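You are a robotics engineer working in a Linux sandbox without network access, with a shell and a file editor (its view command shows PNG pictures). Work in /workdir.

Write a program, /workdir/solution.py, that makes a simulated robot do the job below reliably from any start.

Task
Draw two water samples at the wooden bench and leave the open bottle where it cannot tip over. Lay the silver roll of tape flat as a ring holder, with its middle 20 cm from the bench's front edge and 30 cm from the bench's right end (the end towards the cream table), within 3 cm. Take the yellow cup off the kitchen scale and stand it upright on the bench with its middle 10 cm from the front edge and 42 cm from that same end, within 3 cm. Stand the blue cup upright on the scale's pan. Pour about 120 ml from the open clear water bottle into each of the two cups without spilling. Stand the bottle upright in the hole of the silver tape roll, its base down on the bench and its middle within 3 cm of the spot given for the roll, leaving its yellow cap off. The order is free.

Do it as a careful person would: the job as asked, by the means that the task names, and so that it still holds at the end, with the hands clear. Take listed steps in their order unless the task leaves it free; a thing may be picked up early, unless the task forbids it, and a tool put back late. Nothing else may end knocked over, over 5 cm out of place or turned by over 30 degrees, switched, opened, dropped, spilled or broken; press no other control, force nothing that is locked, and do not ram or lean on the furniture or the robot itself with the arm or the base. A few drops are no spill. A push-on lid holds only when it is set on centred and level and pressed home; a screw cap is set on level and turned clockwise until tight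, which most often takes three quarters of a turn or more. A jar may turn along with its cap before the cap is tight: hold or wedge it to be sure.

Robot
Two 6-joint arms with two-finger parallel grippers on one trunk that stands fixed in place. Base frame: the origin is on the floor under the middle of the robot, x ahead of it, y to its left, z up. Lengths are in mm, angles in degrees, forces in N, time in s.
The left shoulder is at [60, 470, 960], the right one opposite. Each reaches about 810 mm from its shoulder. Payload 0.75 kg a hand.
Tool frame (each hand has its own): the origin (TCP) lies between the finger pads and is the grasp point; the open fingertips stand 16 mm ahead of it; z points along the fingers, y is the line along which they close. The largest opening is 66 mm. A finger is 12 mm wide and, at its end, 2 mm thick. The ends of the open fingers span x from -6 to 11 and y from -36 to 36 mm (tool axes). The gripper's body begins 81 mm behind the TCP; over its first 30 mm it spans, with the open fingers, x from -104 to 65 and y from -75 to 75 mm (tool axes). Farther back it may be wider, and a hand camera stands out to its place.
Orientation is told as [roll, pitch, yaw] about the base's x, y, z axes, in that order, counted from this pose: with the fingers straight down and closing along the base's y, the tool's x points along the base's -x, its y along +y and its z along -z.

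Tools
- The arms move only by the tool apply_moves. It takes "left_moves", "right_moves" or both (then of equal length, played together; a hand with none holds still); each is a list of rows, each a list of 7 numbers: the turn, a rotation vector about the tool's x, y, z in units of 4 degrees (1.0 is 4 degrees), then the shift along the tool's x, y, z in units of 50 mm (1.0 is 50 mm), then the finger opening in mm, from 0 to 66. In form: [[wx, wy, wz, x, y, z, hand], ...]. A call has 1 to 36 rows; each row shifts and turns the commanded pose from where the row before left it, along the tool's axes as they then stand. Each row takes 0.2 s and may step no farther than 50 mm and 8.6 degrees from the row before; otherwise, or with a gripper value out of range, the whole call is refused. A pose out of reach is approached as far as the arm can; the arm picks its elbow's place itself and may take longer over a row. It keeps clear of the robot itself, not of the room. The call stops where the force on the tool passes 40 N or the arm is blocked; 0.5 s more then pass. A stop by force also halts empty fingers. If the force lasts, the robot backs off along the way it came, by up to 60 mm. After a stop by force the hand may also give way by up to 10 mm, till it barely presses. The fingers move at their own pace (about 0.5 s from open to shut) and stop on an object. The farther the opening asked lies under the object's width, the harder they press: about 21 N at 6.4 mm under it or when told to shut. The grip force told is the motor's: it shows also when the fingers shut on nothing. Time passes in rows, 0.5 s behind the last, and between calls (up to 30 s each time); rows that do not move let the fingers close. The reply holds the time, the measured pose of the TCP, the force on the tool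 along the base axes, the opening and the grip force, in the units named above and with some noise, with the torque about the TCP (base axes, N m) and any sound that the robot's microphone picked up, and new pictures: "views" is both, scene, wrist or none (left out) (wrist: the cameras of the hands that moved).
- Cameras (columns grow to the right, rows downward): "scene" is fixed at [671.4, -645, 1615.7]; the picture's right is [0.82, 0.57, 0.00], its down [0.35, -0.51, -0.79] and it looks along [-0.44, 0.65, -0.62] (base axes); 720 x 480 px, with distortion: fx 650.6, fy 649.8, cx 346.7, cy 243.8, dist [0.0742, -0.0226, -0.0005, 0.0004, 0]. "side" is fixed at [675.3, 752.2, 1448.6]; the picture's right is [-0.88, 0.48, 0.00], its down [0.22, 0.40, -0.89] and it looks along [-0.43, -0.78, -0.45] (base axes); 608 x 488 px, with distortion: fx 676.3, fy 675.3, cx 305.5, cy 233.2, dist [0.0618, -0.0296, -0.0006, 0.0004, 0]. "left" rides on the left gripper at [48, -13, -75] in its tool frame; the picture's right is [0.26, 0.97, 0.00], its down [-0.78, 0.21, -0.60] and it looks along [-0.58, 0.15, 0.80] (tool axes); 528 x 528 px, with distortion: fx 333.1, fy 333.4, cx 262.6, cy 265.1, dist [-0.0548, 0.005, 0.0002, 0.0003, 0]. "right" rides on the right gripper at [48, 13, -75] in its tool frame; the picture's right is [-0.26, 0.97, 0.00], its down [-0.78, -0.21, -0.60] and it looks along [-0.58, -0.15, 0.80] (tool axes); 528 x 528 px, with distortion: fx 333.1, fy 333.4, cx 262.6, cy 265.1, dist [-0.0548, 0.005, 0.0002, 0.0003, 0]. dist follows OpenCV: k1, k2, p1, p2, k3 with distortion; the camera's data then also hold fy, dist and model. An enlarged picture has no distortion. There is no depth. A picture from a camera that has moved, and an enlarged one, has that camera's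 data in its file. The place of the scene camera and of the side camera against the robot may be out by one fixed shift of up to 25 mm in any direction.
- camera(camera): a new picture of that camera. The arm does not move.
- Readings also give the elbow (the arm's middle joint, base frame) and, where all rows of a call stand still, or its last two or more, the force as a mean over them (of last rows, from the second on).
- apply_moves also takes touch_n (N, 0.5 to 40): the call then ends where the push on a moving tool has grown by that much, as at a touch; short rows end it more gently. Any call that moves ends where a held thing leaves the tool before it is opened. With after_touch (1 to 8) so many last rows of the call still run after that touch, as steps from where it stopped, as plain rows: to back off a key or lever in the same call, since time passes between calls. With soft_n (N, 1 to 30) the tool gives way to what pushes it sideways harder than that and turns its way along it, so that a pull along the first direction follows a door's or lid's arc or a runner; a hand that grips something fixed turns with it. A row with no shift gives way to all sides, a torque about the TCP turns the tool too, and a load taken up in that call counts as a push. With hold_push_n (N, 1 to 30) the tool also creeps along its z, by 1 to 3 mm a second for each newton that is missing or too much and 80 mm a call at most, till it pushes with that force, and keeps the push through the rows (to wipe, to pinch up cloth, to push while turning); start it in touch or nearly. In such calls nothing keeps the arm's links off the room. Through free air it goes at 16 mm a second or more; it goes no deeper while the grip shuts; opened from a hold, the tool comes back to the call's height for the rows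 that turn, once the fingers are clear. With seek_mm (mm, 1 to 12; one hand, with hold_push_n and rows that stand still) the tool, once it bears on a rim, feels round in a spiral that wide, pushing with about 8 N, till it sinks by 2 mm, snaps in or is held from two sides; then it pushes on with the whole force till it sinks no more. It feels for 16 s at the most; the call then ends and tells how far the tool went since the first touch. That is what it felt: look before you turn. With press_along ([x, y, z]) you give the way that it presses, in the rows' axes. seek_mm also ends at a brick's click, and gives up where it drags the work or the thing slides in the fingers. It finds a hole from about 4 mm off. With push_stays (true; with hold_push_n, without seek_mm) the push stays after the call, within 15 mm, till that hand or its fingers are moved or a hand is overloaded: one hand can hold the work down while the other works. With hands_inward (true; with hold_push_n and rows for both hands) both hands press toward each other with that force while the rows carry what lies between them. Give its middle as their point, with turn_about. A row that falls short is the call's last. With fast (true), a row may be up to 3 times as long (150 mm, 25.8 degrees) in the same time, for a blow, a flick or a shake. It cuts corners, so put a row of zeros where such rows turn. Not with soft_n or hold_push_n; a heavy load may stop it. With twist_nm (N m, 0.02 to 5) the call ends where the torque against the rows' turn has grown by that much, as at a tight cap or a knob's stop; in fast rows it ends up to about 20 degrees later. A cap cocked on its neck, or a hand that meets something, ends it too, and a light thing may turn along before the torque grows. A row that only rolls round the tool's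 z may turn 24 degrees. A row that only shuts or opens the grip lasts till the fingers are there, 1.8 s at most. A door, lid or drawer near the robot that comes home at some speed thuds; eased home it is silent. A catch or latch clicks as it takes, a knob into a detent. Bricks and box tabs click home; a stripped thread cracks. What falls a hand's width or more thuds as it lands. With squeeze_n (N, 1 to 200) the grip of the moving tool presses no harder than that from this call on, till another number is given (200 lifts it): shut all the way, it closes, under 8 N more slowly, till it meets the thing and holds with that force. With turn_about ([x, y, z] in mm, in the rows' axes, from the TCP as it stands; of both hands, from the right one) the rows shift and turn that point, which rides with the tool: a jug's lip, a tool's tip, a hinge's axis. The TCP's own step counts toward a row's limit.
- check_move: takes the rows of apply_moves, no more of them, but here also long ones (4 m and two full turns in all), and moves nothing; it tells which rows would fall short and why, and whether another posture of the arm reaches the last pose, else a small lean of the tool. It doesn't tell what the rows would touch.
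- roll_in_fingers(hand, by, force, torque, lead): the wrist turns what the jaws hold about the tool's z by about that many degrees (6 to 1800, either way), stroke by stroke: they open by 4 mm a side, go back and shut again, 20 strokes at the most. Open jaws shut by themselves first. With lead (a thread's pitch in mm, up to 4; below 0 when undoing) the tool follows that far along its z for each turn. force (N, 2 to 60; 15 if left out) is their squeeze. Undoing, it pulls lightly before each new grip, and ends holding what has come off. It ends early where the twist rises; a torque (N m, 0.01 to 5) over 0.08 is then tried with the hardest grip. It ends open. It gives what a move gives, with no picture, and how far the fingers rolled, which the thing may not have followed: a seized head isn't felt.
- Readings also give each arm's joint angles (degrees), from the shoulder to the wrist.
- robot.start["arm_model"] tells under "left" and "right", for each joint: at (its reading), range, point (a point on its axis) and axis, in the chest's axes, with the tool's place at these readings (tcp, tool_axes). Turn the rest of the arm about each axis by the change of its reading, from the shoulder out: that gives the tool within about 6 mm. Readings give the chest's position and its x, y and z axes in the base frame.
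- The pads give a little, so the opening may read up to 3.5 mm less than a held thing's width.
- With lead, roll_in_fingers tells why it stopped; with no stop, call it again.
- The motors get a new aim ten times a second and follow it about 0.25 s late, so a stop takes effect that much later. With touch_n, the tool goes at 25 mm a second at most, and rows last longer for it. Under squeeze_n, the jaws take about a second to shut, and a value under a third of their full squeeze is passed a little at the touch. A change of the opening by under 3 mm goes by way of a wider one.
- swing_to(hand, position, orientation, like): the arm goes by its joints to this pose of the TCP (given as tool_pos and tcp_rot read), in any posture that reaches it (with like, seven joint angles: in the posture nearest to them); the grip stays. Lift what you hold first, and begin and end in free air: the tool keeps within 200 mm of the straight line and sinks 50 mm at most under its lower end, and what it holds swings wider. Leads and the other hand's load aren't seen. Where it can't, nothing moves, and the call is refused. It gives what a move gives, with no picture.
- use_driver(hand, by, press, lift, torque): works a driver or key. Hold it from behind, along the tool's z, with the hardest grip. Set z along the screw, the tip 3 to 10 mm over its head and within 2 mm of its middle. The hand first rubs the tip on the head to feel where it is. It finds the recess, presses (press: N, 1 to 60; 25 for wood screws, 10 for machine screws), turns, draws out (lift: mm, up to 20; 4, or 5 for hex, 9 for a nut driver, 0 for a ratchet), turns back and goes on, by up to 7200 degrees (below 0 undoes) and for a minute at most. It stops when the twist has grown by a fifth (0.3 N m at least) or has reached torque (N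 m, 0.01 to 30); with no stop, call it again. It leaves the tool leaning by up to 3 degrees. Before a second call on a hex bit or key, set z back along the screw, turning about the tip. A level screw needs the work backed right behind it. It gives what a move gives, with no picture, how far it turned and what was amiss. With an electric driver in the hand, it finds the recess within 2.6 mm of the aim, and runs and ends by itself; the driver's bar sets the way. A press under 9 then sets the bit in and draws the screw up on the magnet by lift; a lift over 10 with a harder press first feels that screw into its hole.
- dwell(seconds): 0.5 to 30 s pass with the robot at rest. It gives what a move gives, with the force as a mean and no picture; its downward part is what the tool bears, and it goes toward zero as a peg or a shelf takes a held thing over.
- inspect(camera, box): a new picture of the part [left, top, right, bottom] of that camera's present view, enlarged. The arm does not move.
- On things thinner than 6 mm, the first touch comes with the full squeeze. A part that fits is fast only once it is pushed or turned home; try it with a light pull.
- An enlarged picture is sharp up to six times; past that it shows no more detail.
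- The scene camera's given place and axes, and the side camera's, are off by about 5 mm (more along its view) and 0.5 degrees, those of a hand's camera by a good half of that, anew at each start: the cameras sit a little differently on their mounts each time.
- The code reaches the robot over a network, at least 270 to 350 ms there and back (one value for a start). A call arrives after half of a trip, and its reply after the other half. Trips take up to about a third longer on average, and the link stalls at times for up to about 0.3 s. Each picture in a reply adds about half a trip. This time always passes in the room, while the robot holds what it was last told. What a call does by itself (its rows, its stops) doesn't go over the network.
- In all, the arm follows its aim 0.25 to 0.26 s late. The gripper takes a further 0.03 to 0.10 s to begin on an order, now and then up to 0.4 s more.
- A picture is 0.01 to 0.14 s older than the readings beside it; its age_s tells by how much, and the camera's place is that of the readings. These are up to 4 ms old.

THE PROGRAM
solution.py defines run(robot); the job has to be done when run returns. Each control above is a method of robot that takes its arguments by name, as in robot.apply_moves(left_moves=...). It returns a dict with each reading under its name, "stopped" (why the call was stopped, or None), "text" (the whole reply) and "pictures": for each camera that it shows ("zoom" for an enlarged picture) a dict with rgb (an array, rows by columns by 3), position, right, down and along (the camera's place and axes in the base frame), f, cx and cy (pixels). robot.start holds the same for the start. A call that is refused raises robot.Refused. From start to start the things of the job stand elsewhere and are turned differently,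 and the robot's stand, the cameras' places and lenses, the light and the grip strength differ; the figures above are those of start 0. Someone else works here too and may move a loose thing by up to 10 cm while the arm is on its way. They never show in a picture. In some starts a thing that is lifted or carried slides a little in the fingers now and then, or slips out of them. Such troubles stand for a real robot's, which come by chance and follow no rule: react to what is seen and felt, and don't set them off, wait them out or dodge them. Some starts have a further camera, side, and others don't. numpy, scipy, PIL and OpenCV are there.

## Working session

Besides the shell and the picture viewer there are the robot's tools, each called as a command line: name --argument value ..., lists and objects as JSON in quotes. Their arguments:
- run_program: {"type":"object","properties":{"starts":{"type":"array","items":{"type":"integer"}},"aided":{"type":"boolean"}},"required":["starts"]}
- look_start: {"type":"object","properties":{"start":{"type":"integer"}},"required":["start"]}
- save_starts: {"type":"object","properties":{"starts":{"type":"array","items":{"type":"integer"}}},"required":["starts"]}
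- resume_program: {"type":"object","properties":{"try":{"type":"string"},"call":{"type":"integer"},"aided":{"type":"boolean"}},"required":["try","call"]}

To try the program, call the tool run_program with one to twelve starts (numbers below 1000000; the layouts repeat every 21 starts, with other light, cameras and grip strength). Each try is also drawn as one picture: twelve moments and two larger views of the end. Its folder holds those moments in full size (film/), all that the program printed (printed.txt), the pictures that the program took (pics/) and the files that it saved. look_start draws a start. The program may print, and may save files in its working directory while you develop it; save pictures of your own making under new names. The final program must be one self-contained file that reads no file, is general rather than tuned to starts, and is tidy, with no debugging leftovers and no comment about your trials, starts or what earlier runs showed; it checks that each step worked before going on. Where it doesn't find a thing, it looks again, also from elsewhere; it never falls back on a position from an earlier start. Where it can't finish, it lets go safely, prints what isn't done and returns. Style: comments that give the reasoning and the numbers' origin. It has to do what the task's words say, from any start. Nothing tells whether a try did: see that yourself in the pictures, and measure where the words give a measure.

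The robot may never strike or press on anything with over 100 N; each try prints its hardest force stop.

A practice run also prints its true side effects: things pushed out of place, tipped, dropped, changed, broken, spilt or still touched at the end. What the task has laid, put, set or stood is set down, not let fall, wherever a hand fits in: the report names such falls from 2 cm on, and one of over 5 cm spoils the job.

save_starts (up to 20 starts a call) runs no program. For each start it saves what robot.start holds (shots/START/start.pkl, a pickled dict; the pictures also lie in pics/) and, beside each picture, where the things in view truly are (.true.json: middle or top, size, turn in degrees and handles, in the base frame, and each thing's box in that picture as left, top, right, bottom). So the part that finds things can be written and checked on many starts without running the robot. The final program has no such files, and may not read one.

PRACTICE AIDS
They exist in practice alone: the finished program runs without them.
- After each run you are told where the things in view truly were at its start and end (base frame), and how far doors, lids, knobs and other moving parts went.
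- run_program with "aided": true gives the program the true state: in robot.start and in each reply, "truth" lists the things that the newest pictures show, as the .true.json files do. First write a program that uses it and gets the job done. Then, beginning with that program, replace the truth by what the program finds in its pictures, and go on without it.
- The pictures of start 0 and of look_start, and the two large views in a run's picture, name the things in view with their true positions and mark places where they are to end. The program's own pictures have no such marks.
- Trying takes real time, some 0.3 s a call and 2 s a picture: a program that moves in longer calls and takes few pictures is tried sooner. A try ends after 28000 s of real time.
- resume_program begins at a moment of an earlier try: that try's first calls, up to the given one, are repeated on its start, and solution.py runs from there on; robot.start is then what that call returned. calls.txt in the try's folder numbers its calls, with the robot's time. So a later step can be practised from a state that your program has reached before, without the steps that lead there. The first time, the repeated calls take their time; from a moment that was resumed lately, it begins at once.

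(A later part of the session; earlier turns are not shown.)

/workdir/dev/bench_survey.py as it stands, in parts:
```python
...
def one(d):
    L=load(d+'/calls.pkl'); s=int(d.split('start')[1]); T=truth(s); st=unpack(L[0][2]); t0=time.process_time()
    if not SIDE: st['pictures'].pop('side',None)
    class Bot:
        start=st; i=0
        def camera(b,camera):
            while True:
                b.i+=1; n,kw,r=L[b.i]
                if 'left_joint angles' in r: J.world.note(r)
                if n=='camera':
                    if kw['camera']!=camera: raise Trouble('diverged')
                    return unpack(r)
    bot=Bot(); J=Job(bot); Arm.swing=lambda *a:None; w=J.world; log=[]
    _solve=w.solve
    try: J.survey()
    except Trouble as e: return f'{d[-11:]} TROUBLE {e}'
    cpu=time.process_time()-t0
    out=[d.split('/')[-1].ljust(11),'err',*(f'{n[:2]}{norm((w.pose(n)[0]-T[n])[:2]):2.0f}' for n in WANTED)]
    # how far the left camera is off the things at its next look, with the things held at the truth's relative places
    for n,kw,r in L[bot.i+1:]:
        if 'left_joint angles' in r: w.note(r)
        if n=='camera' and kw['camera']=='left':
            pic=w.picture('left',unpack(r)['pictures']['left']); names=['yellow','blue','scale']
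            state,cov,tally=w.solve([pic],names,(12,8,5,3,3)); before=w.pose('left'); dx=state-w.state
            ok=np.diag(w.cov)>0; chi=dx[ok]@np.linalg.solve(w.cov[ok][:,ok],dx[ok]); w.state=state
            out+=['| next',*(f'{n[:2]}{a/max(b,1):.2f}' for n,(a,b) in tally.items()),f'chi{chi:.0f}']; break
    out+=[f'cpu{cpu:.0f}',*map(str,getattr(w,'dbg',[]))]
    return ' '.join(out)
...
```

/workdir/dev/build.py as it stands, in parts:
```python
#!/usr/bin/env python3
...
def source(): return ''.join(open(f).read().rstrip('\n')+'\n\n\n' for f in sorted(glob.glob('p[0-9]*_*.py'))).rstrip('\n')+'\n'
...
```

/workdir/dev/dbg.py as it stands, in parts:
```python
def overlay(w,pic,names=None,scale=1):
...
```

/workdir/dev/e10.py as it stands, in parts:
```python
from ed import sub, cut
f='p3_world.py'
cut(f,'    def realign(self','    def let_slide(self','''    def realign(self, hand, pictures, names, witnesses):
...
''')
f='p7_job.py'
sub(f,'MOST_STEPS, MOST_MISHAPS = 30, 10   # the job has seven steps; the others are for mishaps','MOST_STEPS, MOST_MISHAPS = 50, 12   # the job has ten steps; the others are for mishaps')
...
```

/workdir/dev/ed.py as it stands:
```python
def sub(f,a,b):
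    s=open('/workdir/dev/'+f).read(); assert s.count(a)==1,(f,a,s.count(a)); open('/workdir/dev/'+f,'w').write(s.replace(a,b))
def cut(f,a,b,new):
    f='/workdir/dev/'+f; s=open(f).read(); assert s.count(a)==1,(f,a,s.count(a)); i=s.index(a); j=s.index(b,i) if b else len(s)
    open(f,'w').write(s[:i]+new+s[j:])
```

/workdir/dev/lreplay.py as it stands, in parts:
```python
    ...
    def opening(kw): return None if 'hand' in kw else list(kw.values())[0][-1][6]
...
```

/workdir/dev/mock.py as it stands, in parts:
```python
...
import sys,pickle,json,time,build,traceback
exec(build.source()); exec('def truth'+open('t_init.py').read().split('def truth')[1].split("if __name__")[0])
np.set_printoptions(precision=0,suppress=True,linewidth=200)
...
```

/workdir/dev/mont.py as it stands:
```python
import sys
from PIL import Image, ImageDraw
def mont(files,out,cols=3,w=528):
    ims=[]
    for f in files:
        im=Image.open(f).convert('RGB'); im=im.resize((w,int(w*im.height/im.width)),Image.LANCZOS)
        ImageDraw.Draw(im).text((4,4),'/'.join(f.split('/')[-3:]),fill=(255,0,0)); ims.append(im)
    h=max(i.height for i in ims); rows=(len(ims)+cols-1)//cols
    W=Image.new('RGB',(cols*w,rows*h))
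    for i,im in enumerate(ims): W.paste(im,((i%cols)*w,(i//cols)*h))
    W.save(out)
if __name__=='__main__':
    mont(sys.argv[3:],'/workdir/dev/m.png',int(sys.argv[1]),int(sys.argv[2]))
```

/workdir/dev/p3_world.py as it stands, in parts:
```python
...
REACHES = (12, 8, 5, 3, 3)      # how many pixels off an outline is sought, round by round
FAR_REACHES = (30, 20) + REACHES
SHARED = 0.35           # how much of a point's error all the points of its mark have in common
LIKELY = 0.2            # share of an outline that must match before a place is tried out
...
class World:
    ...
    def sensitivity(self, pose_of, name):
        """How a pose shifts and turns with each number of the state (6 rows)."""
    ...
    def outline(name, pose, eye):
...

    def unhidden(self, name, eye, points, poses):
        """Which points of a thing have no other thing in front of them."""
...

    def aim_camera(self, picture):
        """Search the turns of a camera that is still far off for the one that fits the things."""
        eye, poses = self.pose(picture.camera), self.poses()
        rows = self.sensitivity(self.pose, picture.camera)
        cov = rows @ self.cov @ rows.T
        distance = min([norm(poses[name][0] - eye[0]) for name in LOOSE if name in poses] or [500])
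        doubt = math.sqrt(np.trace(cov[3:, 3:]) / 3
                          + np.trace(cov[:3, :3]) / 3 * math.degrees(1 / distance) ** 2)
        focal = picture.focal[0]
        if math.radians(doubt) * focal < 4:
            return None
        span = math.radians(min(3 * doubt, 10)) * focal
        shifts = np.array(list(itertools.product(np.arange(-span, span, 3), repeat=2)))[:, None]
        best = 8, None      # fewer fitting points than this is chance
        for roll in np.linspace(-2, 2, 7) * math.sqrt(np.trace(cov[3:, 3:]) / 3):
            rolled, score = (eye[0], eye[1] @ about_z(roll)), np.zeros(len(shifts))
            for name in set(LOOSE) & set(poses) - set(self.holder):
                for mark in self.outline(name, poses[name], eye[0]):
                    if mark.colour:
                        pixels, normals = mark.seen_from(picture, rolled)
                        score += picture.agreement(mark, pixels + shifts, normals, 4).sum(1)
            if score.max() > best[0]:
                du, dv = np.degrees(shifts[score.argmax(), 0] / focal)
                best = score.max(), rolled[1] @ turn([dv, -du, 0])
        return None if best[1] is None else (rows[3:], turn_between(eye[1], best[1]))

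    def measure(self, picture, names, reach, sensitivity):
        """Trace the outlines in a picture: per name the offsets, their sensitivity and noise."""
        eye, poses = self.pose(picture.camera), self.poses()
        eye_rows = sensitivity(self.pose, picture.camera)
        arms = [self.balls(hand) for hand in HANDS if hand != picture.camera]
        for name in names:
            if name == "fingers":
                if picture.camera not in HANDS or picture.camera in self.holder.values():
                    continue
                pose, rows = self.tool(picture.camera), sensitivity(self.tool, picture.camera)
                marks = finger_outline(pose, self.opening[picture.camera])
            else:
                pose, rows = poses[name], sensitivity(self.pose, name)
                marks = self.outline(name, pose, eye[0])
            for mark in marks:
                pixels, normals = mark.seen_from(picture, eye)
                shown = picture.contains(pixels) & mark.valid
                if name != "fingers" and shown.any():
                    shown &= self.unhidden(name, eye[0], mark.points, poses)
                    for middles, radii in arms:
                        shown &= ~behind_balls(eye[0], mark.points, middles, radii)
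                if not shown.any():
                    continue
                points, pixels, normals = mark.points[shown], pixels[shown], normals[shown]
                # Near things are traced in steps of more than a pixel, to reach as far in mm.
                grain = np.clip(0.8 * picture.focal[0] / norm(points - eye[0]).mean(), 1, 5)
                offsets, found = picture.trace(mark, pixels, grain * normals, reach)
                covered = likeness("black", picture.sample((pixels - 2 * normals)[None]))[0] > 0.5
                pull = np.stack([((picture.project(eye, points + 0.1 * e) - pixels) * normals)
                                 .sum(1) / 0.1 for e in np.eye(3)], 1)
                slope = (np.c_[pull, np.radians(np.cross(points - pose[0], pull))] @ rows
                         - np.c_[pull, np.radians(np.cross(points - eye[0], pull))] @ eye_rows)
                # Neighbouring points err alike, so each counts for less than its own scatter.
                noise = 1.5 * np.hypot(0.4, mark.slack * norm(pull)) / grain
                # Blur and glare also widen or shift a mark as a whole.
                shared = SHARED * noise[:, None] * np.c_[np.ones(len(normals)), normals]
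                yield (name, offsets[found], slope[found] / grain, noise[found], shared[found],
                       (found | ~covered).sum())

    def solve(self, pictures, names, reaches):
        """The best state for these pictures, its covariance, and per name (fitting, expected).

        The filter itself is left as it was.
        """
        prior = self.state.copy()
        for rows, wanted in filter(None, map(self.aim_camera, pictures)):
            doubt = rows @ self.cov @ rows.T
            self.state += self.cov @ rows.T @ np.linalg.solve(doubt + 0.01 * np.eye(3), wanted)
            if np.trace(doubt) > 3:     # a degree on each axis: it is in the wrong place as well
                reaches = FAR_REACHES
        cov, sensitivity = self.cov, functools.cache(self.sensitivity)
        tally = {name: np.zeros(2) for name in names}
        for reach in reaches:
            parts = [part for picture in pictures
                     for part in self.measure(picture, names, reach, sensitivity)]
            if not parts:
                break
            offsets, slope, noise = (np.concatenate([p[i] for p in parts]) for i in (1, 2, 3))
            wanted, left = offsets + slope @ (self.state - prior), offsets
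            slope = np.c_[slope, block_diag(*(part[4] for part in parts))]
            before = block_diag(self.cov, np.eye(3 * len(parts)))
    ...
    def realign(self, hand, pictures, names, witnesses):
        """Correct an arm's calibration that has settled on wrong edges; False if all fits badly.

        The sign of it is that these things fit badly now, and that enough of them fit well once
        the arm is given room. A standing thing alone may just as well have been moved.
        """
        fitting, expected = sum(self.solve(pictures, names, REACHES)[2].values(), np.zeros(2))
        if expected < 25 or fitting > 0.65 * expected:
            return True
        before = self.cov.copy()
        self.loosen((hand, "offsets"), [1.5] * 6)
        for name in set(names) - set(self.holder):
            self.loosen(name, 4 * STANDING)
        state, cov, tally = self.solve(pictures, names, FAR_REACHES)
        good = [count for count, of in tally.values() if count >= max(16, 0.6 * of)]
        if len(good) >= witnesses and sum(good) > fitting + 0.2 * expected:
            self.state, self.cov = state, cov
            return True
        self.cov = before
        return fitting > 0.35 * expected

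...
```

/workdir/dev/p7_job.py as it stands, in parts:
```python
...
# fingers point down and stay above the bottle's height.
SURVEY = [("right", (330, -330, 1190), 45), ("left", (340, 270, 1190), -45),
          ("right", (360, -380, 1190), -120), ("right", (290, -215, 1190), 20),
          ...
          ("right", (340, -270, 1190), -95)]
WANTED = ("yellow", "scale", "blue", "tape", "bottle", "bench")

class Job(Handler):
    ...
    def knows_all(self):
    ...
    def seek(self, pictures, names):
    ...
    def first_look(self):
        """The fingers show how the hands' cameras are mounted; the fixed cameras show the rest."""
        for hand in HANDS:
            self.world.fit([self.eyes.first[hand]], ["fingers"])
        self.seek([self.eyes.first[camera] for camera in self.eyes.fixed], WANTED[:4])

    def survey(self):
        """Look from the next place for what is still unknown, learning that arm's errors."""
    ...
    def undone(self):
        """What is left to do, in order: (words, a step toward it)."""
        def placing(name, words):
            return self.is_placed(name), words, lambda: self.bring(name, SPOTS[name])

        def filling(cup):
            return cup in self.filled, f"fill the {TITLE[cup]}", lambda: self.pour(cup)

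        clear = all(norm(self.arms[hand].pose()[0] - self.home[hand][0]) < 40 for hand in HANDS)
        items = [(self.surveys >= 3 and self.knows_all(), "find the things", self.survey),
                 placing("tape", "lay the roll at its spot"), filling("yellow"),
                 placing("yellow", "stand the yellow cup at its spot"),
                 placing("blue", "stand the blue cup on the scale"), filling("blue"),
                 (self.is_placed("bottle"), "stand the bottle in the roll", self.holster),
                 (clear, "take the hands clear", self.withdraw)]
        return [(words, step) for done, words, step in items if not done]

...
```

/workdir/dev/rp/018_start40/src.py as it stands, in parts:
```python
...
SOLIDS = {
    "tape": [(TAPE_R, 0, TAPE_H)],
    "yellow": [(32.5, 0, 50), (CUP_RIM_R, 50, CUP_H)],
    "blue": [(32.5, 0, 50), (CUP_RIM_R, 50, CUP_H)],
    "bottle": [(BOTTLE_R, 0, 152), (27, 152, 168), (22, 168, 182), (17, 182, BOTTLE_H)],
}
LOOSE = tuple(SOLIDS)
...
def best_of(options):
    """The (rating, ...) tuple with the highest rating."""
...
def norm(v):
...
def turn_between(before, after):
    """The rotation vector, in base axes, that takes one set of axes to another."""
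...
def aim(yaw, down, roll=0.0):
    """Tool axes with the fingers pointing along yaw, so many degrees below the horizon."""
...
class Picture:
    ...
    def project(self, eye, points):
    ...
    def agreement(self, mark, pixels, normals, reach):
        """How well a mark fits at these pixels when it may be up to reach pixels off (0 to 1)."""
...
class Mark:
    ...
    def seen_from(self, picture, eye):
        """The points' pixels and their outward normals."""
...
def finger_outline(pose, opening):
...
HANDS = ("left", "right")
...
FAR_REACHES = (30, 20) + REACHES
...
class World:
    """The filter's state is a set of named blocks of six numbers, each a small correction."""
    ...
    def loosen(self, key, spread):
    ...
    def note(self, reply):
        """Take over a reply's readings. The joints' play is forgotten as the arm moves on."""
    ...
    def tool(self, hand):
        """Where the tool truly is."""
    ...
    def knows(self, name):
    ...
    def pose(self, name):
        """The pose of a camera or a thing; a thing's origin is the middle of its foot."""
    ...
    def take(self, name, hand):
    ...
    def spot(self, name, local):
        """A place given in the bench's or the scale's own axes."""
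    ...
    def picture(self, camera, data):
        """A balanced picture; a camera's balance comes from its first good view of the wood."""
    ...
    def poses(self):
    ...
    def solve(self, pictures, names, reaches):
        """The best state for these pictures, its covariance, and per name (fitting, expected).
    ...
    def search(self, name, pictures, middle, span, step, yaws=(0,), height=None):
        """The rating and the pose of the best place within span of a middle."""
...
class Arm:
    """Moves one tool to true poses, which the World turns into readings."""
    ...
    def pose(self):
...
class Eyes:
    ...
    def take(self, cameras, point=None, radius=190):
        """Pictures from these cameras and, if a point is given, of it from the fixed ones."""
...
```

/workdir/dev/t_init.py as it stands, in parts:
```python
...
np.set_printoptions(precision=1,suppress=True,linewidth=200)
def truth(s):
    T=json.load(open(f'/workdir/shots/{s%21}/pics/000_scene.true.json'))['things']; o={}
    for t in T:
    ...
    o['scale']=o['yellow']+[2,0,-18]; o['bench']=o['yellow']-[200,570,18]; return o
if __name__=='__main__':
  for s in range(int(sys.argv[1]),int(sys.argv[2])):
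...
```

```bash
cd /workdir/dev; python3 build.py noside; python3 - <<'EOF'
import pickle,cv2,numpy as np
def load(p):
    o=[];f=open(p,'rb')
    while True:
        try:o.append(pickle.load(f))
        except EOFError:return o
L=load('/workdir/runs/022_start56/calls.pkl'); k=0
for n,kw,r in L:
    if n in('camera','inspect'):
        for c,d in r['pictures'].items():
            open(f'/tmp/q{k:02d}.png','wb').write(d['rgb']); im=cv2.imread(f'/tmp/q{k:02d}.png')[...,::-1]; cv2.imwrite(f'/tmp/q{k:02d}.png',im); print(k,kw,im.shape); k+=1
EOF
python3 mont.py 5 330 /tmp/q00.png /tmp/q03.png /tmp/q0[6-9].png /tmp/q1[1-4].png
```

```text
2117 lines
0 {'camera': 'scene', 'box': [256, 99, 595, 439]} (482, 720, 3)
1 {'camera': 'scene', 'box': [349, 173, 597, 420]} (482, 720, 3)
2 {'camera': 'scene', 'box': [255, 132, 486, 362]} (482, 720, 3)
3 {'camera': 'side', 'box': [216, 89, 608, 488]} (486, 608, 3)
4 {'camera': 'side', 'box': [239, 171, 570, 488]} (486, 608, 3)
5 {'camera': 'side', 'box': [304, 134, 577, 407]} (486, 608, 3)
6 {'camera': 'right'} (528, 528, 3)
7 {'camera': 'right'} (528, 528, 3)
8 {'camera': 'right'} (528, 528, 3)
9 {'camera': 'right'} (528, 528, 3)
10 {'camera': 'right'} (528, 528, 3)
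11 {'camera': 'left'} (528, 528, 3)
12 {'camera': 'left'} (528, 528, 3)
13 {'camera': 'left'} (528, 528, 3)
14 {'camera': 'left'} (528, 528, 3)
```

View /workdir/dev/m.png

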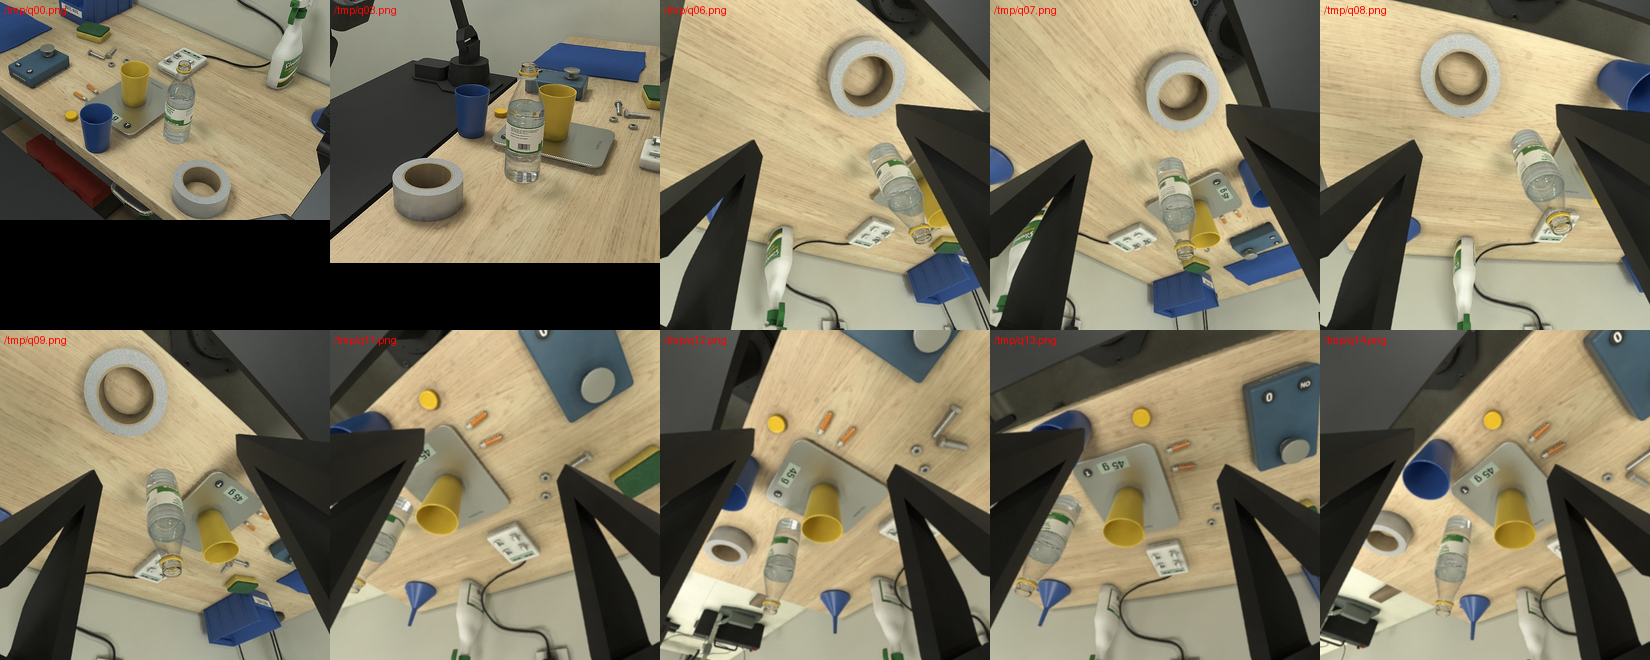

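```bash
cd /workdir/dev; python3 - <<'EOF'
from ed import sub, cut
cut('p7_job.py','SURVEY = [','WANTED =','''SURVEY = [("right", (290, -215, 1190), 50), ("left", (255, 190, 1190), -55),
          ("left", (340, 270, 1190), -70), ("right", (330, -330, 1190), 68),
          ("right", (360, -380, 1190), -120), ("right", (330, -440, 1190), -100),
          ("right", (290, -215, 1190), 20), ("left", (255, 190, 1190), -25),
          ("right", (340, -270, 1190), -95)]
WORKPLACE = np.array([430.0, -50.0, 960.0]), 270.0   # middle and radius of what both arms reach
''')
sub('p7_job.py','''        self.seek([self.eyes.first[camera] for camera in self.eyes.fixed], WANTED[:4])
''','''        self.seek(self.eyes.take([], *WORKPLACE), WANTED[:5])
''')
sub('p7_job.py','self.surveys >= 3 and','self.surveys >= 5 and')
EOF
cat > bs2.py <<'EOF'
#!/usr/bin/env python3
"""bs2.py DRAWS [side] PATTERN...: survey on probe data with extra calibration errors injected"""
import sys,glob,pickle,json,os,time,build
from multiprocessing import Pool
src=build.source()
for x in filter(None,os.environ.get('SUB','').split(';;')):
    a,b=x.split('=>'); assert a in src,a; src=src.replace(a,b)
exec(src); exec('def truth'+open('t_init.py').read().split('def truth')[1].split("if __name__")[0]); exec(open('dbg.py').read())
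np.set_printoptions(precision=1,suppress=True,linewidth=200)
def unpack(r):
    r=dict(r); r['pictures']={c:dict(d,rgb=cv2.imdecode(np.frombuffer(d['rgb'],np.uint8),1)) for c,d in r['pictures'].items()}; return r
def load(p):
    o=[];f=open(p,'rb')
    while True:
        try:o.append(pickle.load(f))
        except EOFError:return o
SIDE='side' in sys.argv
POSES=[("right", (330, -330, 1190), 45), ("right", (330, -330, 1190), 68), ("right", (290, -215, 1190), 25), ("right", (290, -215, 1190), 50),("right", (360, -380, 1190), -120), ("left", (340, 270, 1190), -45), ("left", (340, 270, 1190), -70), ("left", (255, 190, 1190), -30), ("left", (255, 190, 1190), -55)]
def one(a):
    d,draw=a; L=load(d+'/calls.pkl'); s=int(d.split('start')[1]); T=truth(s); st=unpack(L[0][2]); t0=time.process_time()
    if not SIDE: st['pictures'].pop('side',None)
    Z={}; V=[]
    for n,kw,r in L[1:]:
        if n=='inspect': Z.setdefault(kw['camera'],[]).append(r)
        elif n=='camera': V.append((last,r))
        else: last=r
    class Bot:
        start=st
        def inspect(b,camera,box): return unpack(Z[camera][0])
        def camera(b,camera): return unpack(V[b.i][1])
    bot=Bot(); J=Job(bot); w=J.world; ev=[]
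    def go(i):
        bot.i=i; h=POSES[i][0]; w.note({**V[i][0],**{k:v for k,v in getattr(bot,'now',st).items() if k.startswith(HANDS[1-HANDS.index(h)])}})
        bot.now={**getattr(bot,'now',st),**{k:v for k,v in V[i][0].items() if k.startswith(h)}}
    def swing(arm,pose): go([i for i,(h,p,y) in enumerate(POSES) if h==arm.hand and norm(np.array(p)-pose[0])<1 and abs(aim(y,88)-pose[1]).max()<1e-6][0])
    Arm.swing=swing
    if draw:
        rng=np.random.default_rng(s*100+draw)
        for h in HANDS: w.state[w.slot[h,'offsets']]=rng.normal(size=6)*[1.5,2,2,3,2.5,3]*float(os.environ.get('K',.7))
    fit,real=w.fit,w.realign
    def f(p,*a):
        r=fit(p,*a)
        if r[1]: ev.append(f'{J.surveys}miss'+''.join(x[:2] for x in r[1]))
        if os.environ.get('DRAW'):
            for q in p: cv2.imwrite(f'/tmp/b_{s}_{draw}_{J.surveys}{q.camera}.jpg',overlay(w,q))
        return r
    def g(h,*a,**k):
        p=w.tool(h)[0]; r=real(h,*a,**k); m=norm(w.tool(h)[0]-p)
        if m>.01 or not r: ev.append(f'{J.surveys}re{m:.0f}' if r else f'{J.surveys}BAD')
        return r
    w.fit,w.realign=f,g
    J.first_look(); ev+=['no:'+n for n in WANTED[:5] if not w.knows(n)]
    for i in range(int(os.environ.get('N',5))): J.survey()
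    cpu=time.process_time()-t0
    if not J.knows_all(): return f'{s} {draw} UNKNOWN {[n for n in WANTED if not w.knows(n)]} {ev}',99
    out=[f'{s:3d} {draw}','abs',*(f'{n[:2]}{norm((w.pose(n)[0]-T[n])[:2]):2.0f}' for n in WANTED)]
    rel=norm((w.spot('bench',(200,570))-w.pose('yellow')[0])[:2]); out.append(f'rel{rel:2.0f}'); worst=0
    for i in (0,2,5,7):     # held out: how far the tool moves when this picture is fitted generously
        go(i); h=POSES[i][0]; pic=w.picture(h,bot.camera(h)['pictures'][h]); c0=w.cov.copy(); s0=w.state
        w.loosen((h,'offsets'),[.7]*6); state,_,t=w.solve([pic],list(w.poses()),FAR_REACHES); w.cov=c0
        tip=lambda:w.pose(h)[0]+w.pose(h)[1][:,2]*350
        p=tip(); w.state=state; m=norm(tip()-p); w.state=s0; a,b=sum(t.values()); out.append(f'{h[0]}{m:4.1f}/{a/b:.2f}'); worst=max(worst,m)
    return ' '.join(out+[f'cpu{cpu:.0f}']+ev),max(worst,rel/2)
if __name__=='__main__':
    ds=[(d,k) for p in sys.argv[2:] if p!='side' for d in sorted(glob.glob('/workdir/runs/'+p)) for k in eval(sys.argv[1])]; W=[]
    with Pool(2) as p:
        for l,m in p.imap(one,ds):
            W.append(m)
            if m>float(os.environ.get('SHOW',-1)): print(l,flush=True)
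    print('n',len(W),'median %.1f max %.1f'%(np.median(W),max(W)))
EOF
export OMP_NUM_THREADS=1 OPENBLAS_NUM_THREADS=1; time DRAW=1 python3 bs2.py "[0]" "022_*"
```

```text
200 0 abs ye 2 sc 2 bl 2 ta 3 bo 2 be 2 rel 3 r 1.5/0.78 r 1.0/0.81 l 0.5/0.86 l 3.4/0.88 cpu15
201 0 abs ye 3 sc 2 bl 2 ta 5 bo 4 be 5 rel 4 r 2.3/0.78 r 4.2/0.82 l 0.6/0.86 l 0.7/0.86 cpu16
202 0 abs ye 4 sc 4 bl 4 ta 4 bo 4 be 4 rel 2 r 1.0/0.79 r 0.5/0.81 l 0.7/0.84 l 4.5/0.86 cpu16
203 0 abs ye 3 sc 2 bl 2 ta 1 bo 2 be 1 rel 4 r 1.0/0.76 r 1.5/0.76 l 0.6/0.88 l 4.4/0.86 cpu15
204 0 abs ye 3 sc 3 bl 2 ta 3 bo 3 be 4 rel 3 r 2.1/0.85 r 1.2/0.77 l 0.2/0.89 l 0.6/0.88 cpu15
205 0 abs ye 2 sc 2 bl 3 ta 2 bo 1 be 3 rel 2 r 1.0/0.83 r 1.0/0.77 l 0.6/0.86 l 5.0/0.85 cpu15
206 0 abs ye 7 sc 7 bl 7 ta 7 bo 6 be 3 rel 2 r 0.5/0.85 r 1.3/0.81 l 0.3/0.86 l 1.0/0.86 cpu16
 40 0 abs ye 3 sc 3 bl 4 ta 4 bo 3 be 5 rel 1 r 0.7/0.82 r 1.1/0.82 l 0.9/0.89 l 1.8/0.84 cpu15
 54 0 abs ye 3 sc 3 bl 3 ta 5 bo 5 be 3 rel 4 r 1.6/0.82 r 4.3/0.84 l 0.8/0.86 l 0.8/0.85 cpu15
 55 0 abs ye 2 sc 2 bl 2 ta 2 bo 3 be 2 rel 3 r 0.5/0.79 r 0.7/0.82 l 0.4/0.85 l 0.7/0.88 cpu16
 56 0 abs ye 3 sc 3 bl 4 ta 4 bo 3 be 3 rel 2 r 0.7/0.80 r 0.6/0.80 l 1.0/0.89 l 3.7/0.88 cpu16
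 66 0 abs ye 2 sc 2 bl 1 ta 3 bo 2 be 2 rel 2 r 0.9/0.83 r 3.0/0.80 l 0.7/0.87 l 1.0/0.82 cpu16
n 12 median 3.6 max 5.0
real	2m1.623s
user	3m43.665s
sys	0m5.038s
```

```bash
cd /workdir/dev; export OMP_NUM_THREADS=1 OPENBLAS_NUM_THREADS=1; time K=0.9 DRAW=1 SHOW=5.5 python3 bs2.py "[1,2,3,4]" "022_*"
```

```text
201 1 abs ye 3 sc 3 bl 2 ta 5 bo 4 be 4 rel 5 r 2.4/0.78 r 5.6/0.83 l 0.6/0.86 l 0.9/0.86 cpu16
201 2 abs ye 1 sc 1 bl 1 ta 3 bo 2 be 5 rel 4 r 2.2/0.78 r 5.6/0.81 l 0.6/0.86 l 0.6/0.86 cpu15
203 3 abs ye21 sc19 bl18 ta14 bo19 be 9 rel 5 r 0.4/0.76 r 3.5/0.74 l 7.0/0.86 l 7.6/0.81 cpu27 1missyebosc 4missbl
206 1 abs ye11 sc11 bl12 ta11 bo11 be 8 rel 4 r 1.4/0.85 r 5.9/0.75 l 0.8/0.87 l 4.2/0.88 cpu25 2BAD 2missyebl 3misssc
 40 1 abs ye19 sc18 bl15 ta13 bo 9 be22 rel 5 r 2.2/0.79 r 8.0/0.82 l 2.6/0.90 l 9.8/0.82 cpu30 1missyebo 1missye 1missbo 2missta 4re22 4missblsc
n 48 median 4.2 max 9.8
real	8m30.906s
user	15m53.344s
sys	0m14.242s
```

```bash
cd /workdir/dev; cat > /tmp/ang.py <<'EOF'
import sys,re,glob,pickle; sys.path.insert(0,'/workdir/dev'); import build
exec(build.source()); np.set_printoptions(precision=1,suppress=True,linewidth=200)
w=World(pickle.load(open('/workdir/shots/0/start.pkl','rb')))
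Q={'right':np.array([49,2,63,-1,114,0.]),'left':np.array([56,1,63,-1,114,0.])}
def err(h,o):
    f=w.linkage[h].forward; a,b=f(Q[h])[0],f(Q[h]+o)[0]; return norm(turn_between(a[1],b[1])),norm(a[0]-b[0])
E=[];O={}
for d in sorted(glob.glob('/workdir/runs/0[12][680]_start*')):
    t=open(d+'/log.txt').read()
    for h in HANDS:
        m=re.search(h+r' mount \[.*?\] off \[(.*?)\]',t)
        if m: o=np.array(m.group(1).split(),float); E.append((*err(h,o),*o))
E=np.array(E); print('real angle',np.percentile(E[:,0],[10,50,90,100]),'mm',np.percentile(E[:,1],[10,50,90,100]),'sd',E[:,2:].std(0))
for s,draw in((203,3),(206,1),(40,1),(201,1),(55,2)):
    rng=np.random.default_rng(s*100+draw)
    print(s,draw,[np.array(err(h,rng.normal(size=6)*[1.5,2,2,3,2.5,3]*.9)) for h in HANDS])
EOF
python3 /tmp/ang.py
```

```text
real angle [1.5 2.7 4.4 9.5] mm [ 1.7  5.  10.7 91.1] sd [1.3 1.5 1.  2.6 1.6 1.9]
203 3 [array([ 4. , 17.8]), array([ 1.2, 12.8])]
206 1 [array([10.7, 45.9]), array([ 5.8, 13.1])]
40 1 [array([ 3. , 10.3]), array([ 5.9, 29.9])]
201 1 [array([ 7.2, 11.9]), array([14.1, 27. ])]
55 2 [array([6.5, 9.9]), array([ 6.9, 18.7])]
```

```bash
cd /workdir/dev; cp p3_world.py /tmp/p3_before_match.py; cat > e11.py <<'EOF'
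from ed import sub, cut
f='p3_world.py'
cut(f,'    def aim_camera(self, picture):','    def measure(self','''    def slopes(self, picture, name, points, normals, sensitivity):
        """How far points of a thing move along these normals: per mm, and with the state."""
        pose_of, name = (self.tool, picture.camera) if name == "fingers" else (self.pose, name)
        eye = self.pose(picture.camera)
        moved = picture.project(eye, points + 0.1 * np.eye(3)[:, None])
        pull = ((moved - picture.project(eye, points)) * normals).sum(-1).T / 0.1
        own, camera = (np.c_[pull, np.radians(np.cross(points - of(key)[0], pull))]
                       @ sensitivity(of, key)
                       for of, key in ((pose_of, name), (self.pose, picture.camera)))
        return norm(pull), own - camera

    def match(self, picture, name, cov, sensitivity):
        """Slide a thing's whole outline over a picture, as far as it may be off.

        Returns how many points fit at best, that shift in pixels, and the shift's sensitivity.
        """
        eye, poses = self.pose(picture.camera), self.poses()
        middle = poses[name][0] + SOLIDS[name][-1][2] / 2 * poses[name][1][:, 2]
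        if (middle - eye[0]) @ eye[1][:, 2] < 150:  # from close by, its shape changes as well
            return (0,)
        rows = self.slopes(picture, name, np.array([middle] * 2), np.eye(2), sensitivity)[1]
        doubt = rows @ cov @ rows.T + MATCHED ** 2 * np.eye(2)
        spans = np.minimum(3.5 * np.sqrt(np.diag(doubt)), 100)
        if spans.max() < 1.5 * REACHES[0]:
            return (0,)
        shifts = np.array(list(itertools.product(*(np.arange(-s, s, 3) for s in spans))))
        score = -(shifts @ np.linalg.inv(doubt) * shifts).sum(1) / 2
        for mark in self.outline(name, poses[name], eye[0]):
            if mark.colour:
                pixels, normals = mark.seen_from(picture, eye)
                shown = mark.valid & self.unhidden(name, eye[0], mark.points, poses)
                score += picture.agreement(mark, pixels + shifts[:, None], normals, 4) @ shown
        return score.max(), shifts[score.argmax()], rows

    def rough_in(self, pictures, names, sensitivity):
        """Bring outlines that are far off within reach of tracing, the clearest match first."""
        pairs, cov = list(itertools.product(pictures, set(names) & set(LOOSE))), self.cov
        while pairs:
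            score, *found, pair = best_of([(*self.match(*pair, cov, sensitivity), pair)
                                           for pair in pairs])
            if score < 8:       # so few points fit by chance
                return
            shift, rows = found
            gain = cov @ rows.T @ np.linalg.inv(rows @ cov @ rows.T + MATCHED ** 2 * np.eye(2))
            self.state, cov = self.state + gain @ shift, cov - gain @ rows @ cov
            pairs.remove(pair)

''')
sub(f,'''        eye_rows = sensitivity(self.pose, picture.camera)
''','')
sub(f,'''                pose, rows = self.tool(picture.camera), sensitivity(self.tool, picture.camera)
                marks = finger_outline(pose, self.opening[picture.camera])
            else:
                pose, rows = poses[name], sensitivity(self.pose, name)
                marks = self.outline(name, pose, eye[0])
''','''                marks = finger_outline(self.tool(picture.camera), self.opening[picture.camera])
            else:
                marks = self.outline(name, poses[name], eye[0])
''')
cut(f,'                pull = np.stack([((picture','                # Neighbouring','''                pull, slope = self.slopes(picture, name, points, normals, sensitivity)
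''')
sub(f,'mark.slack * norm(pull))','mark.slack * pull)')
cut(f,'        for rows, wanted in filter(None, map(self.aim_camera','        tally = {name: np.zeros(2) for name in names}\n        for reach','''        cov, sensitivity = self.cov, functools.cache(self.sensitivity)
        self.rough_in(pictures, names, sensitivity)
''')
sub(f,'SHARED = 0.35 ','MATCHED = 3.0           # pixels by which an outline matched as a whole may still be off\nSHARED = 0.35 ')
sub(f,'state, cov, tally = self.solve(pictures, names, FAR_REACHES)\n        good','state, cov, tally = self.solve(pictures, names, REACHES)\n        good')
EOF
python3 e11.py; export OMP_NUM_THREADS=1 OPENBLAS_NUM_THREADS=1; time K=0.9 DRAW=1 python3 bs2.py "[1,3]" 022_start203 022_start206 022_start40
```

```text
203 1 abs ye 4 sc 3 bl 3 ta 2 bo 3 be 2 rel 3 r 0.7/0.76 r 1.3/0.75 l 0.1/0.89 l 1.7/0.85 cpu15
203 3 abs ye 4 sc 4 bl 4 ta 2 bo 3 be 2 rel 3 r 1.0/0.76 r 1.6/0.75 l 0.5/0.89 l 1.6/0.85 cpu15
206 1 abs ye 6 sc 6 bl 6 ta 5 bo 5 be 2 rel 3 r 0.3/0.85 r 0.7/0.82 l 0.4/0.86 l 0.5/0.86 cpu14
206 3 abs ye 8 sc 8 bl 8 ta 7 bo 7 be 3 rel 3 r 0.5/0.85 r 0.8/0.81 l 0.4/0.85 l 0.8/0.87 cpu14
 40 1 abs ye 2 sc 2 bl 3 ta 3 bo 3 be 5 rel 1 r 0.6/0.81 r 0.5/0.82 l 0.9/0.89 l 1.6/0.84 cpu14
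 40 3 abs ye14 sc14 bl15 ta19 bo17 be19 rel 4 r 2.5/0.80 r 1.8/0.82 l 0.7/0.90 l 1.0/0.86 cpu27 2BAD 2missyebotascbl 2missbl 3missblta
n 6 median 1.6 max 2.5
real	1m11.323s
user	1m57.757s
sys	0m3.062s
```

```bash
cd /workdir/dev; cat > /tmp/d1.py <<'EOF'
import sys,os; sys.path.insert(0,'/workdir/dev'); os.chdir('/workdir/dev')
a=sys.argv[1:]; sys.argv=sys.argv[:1]; os.environ.update(K='0.9',DRAW='1',N=a[2])
import bs2; from bs2 import *
m=World.match
def match(w,pic,name,cov,s):
    r=m(w,pic,name,cov,s)
    if len(r)>1 and pic.camera in HANDS: print(pic.camera,name,'%.1f'%r[0],r[1],np.sqrt(np.diag(r[2]@cov@r[2].T)))
    return r
World.match=match
ri=World.rough_in
def rough(w,pics,*a):
    ri(w,pics,*a); print('--')
    for p in pics:
        if not os.path.exists(f'/tmp/r_{p.camera}.jpg'): cv2.imwrite(f'/tmp/r_{p.camera}.jpg',overlay(w,p))
World.rough_in=rough
os.system('rm -f /tmp/r_*.jpg')
print(one((f'/workdir/runs/022_start{a[0]}',int(a[1]))))
EOF
python3 /tmp/d1.py 40 3 2 | uniq | head -50; python3 mont.py 3 450 /tmp/r_right.jpg /tmp/r_left.jpg /tmp/b_40_3_2left.jpg
```

```text
--
right tape 44.1 [-6.2 14. ] [28.2 29.2]
right yellow 25.7 [-4. -4.] [30.9 29.7]
right blue -0.0 [-1. -1.] [36.  29.8]
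right bottle 16.5 [11.  2.] [28.9 29.2]
right yellow 23.8 [  2.5 -16.6] [13.5 13. ]
right blue -0.0 [1.3 1. ] [13.9 12.2]
right bottle 12.1 [ 16.4 -12. ] [11.2 11.6]
--
right tape 44.1 [-6.2 14. ] [28.2 29.2]
right yellow 25.7 [-4. -4.] [30.9 29.7]
right blue -0.0 [-1. -1.] [36.  29.8]
right bottle 16.5 [11.  2.] [28.9 29.2]
right yellow 23.8 [  2.5 -16.6] [13.5 13. ]
right blue -0.0 [1.3 1. ] [13.9 12.2]
right bottle 12.1 [ 16.4 -12. ] [11.2 11.6]
--
left tape 11.5 [-55.  -15.6] [29.8 28.3]
left yellow 14.8 [-58.8  -4.8] [27.8 26.1]
left blue 16.5 [-37.2  20.2] [27.6 27.5]
left bottle 13.8 [-61.4 -16. ] [27.7 29.3]
left tape 4.7 [-21.9 -17.7] [11.   9.8]
left yellow 11.8 [-11.   -1.5] [7.7 7.6]
left bottle 0.4 [-20.5 -33.2] [10.6 10.8]
left tape 3.8 [-18.6  -7.7] [6.4 5.8]
left bottle 0.4 [-3.4 -1.4] [4.3 4.7]
--
left tape 12.2 [-55. -16.] [35.4 34.4]
left yellow 15.7 [-58.  -7.] [33.  31.4]
left blue 16.7 [-37.  20.] [32.7 33. ]
left bottle 14.8 [-61. -16.] [33.2 35.7]
left tape 6.2 [-18.7 -38.4] [13.6 12.3]
left yellow 11.8 [-10.9  -3. ] [10.4  9.9]
left bottle 3.9 [-29.  -45.8] [13.1 13.6]
left tape 5.5 [-19.1  -7.4] [9.3 8.5]
left bottle 0.5 [-5.9 -1.5] [7.1 6.6]
--
left tape 11.5 [-55.  -15.6] [29.8 28.3]
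left yellow 14.8 [-58.8  -4.8] [27.8 26.1]
left blue 16.5 [-37.2  20.2] [27.6 27.5]
left bottle 13.8 [-61.4 -16. ] [27.7 29.3]
left tape 4.7 [-21.9 -17.7] [11.   9.8]
left yellow 11.8 [-11.   -1.5] [7.7 7.6]
left bottle 0.4 [-20.5 -33.2] [10.6 10.8]
left tape 3.8 [-18.6  -7.7] [6.4 5.8]
left bottle 0.4 [-3.4 -1.4] [4.3 4.7]
--
left tape 11.5 [-55.  -15.6] [29.8 28.3]
left blue 16.5 [-37.2  20.2] [27.6 27.5]
left bottle 13.8 [-61.4 -16. ] [27.7 29.3]
```

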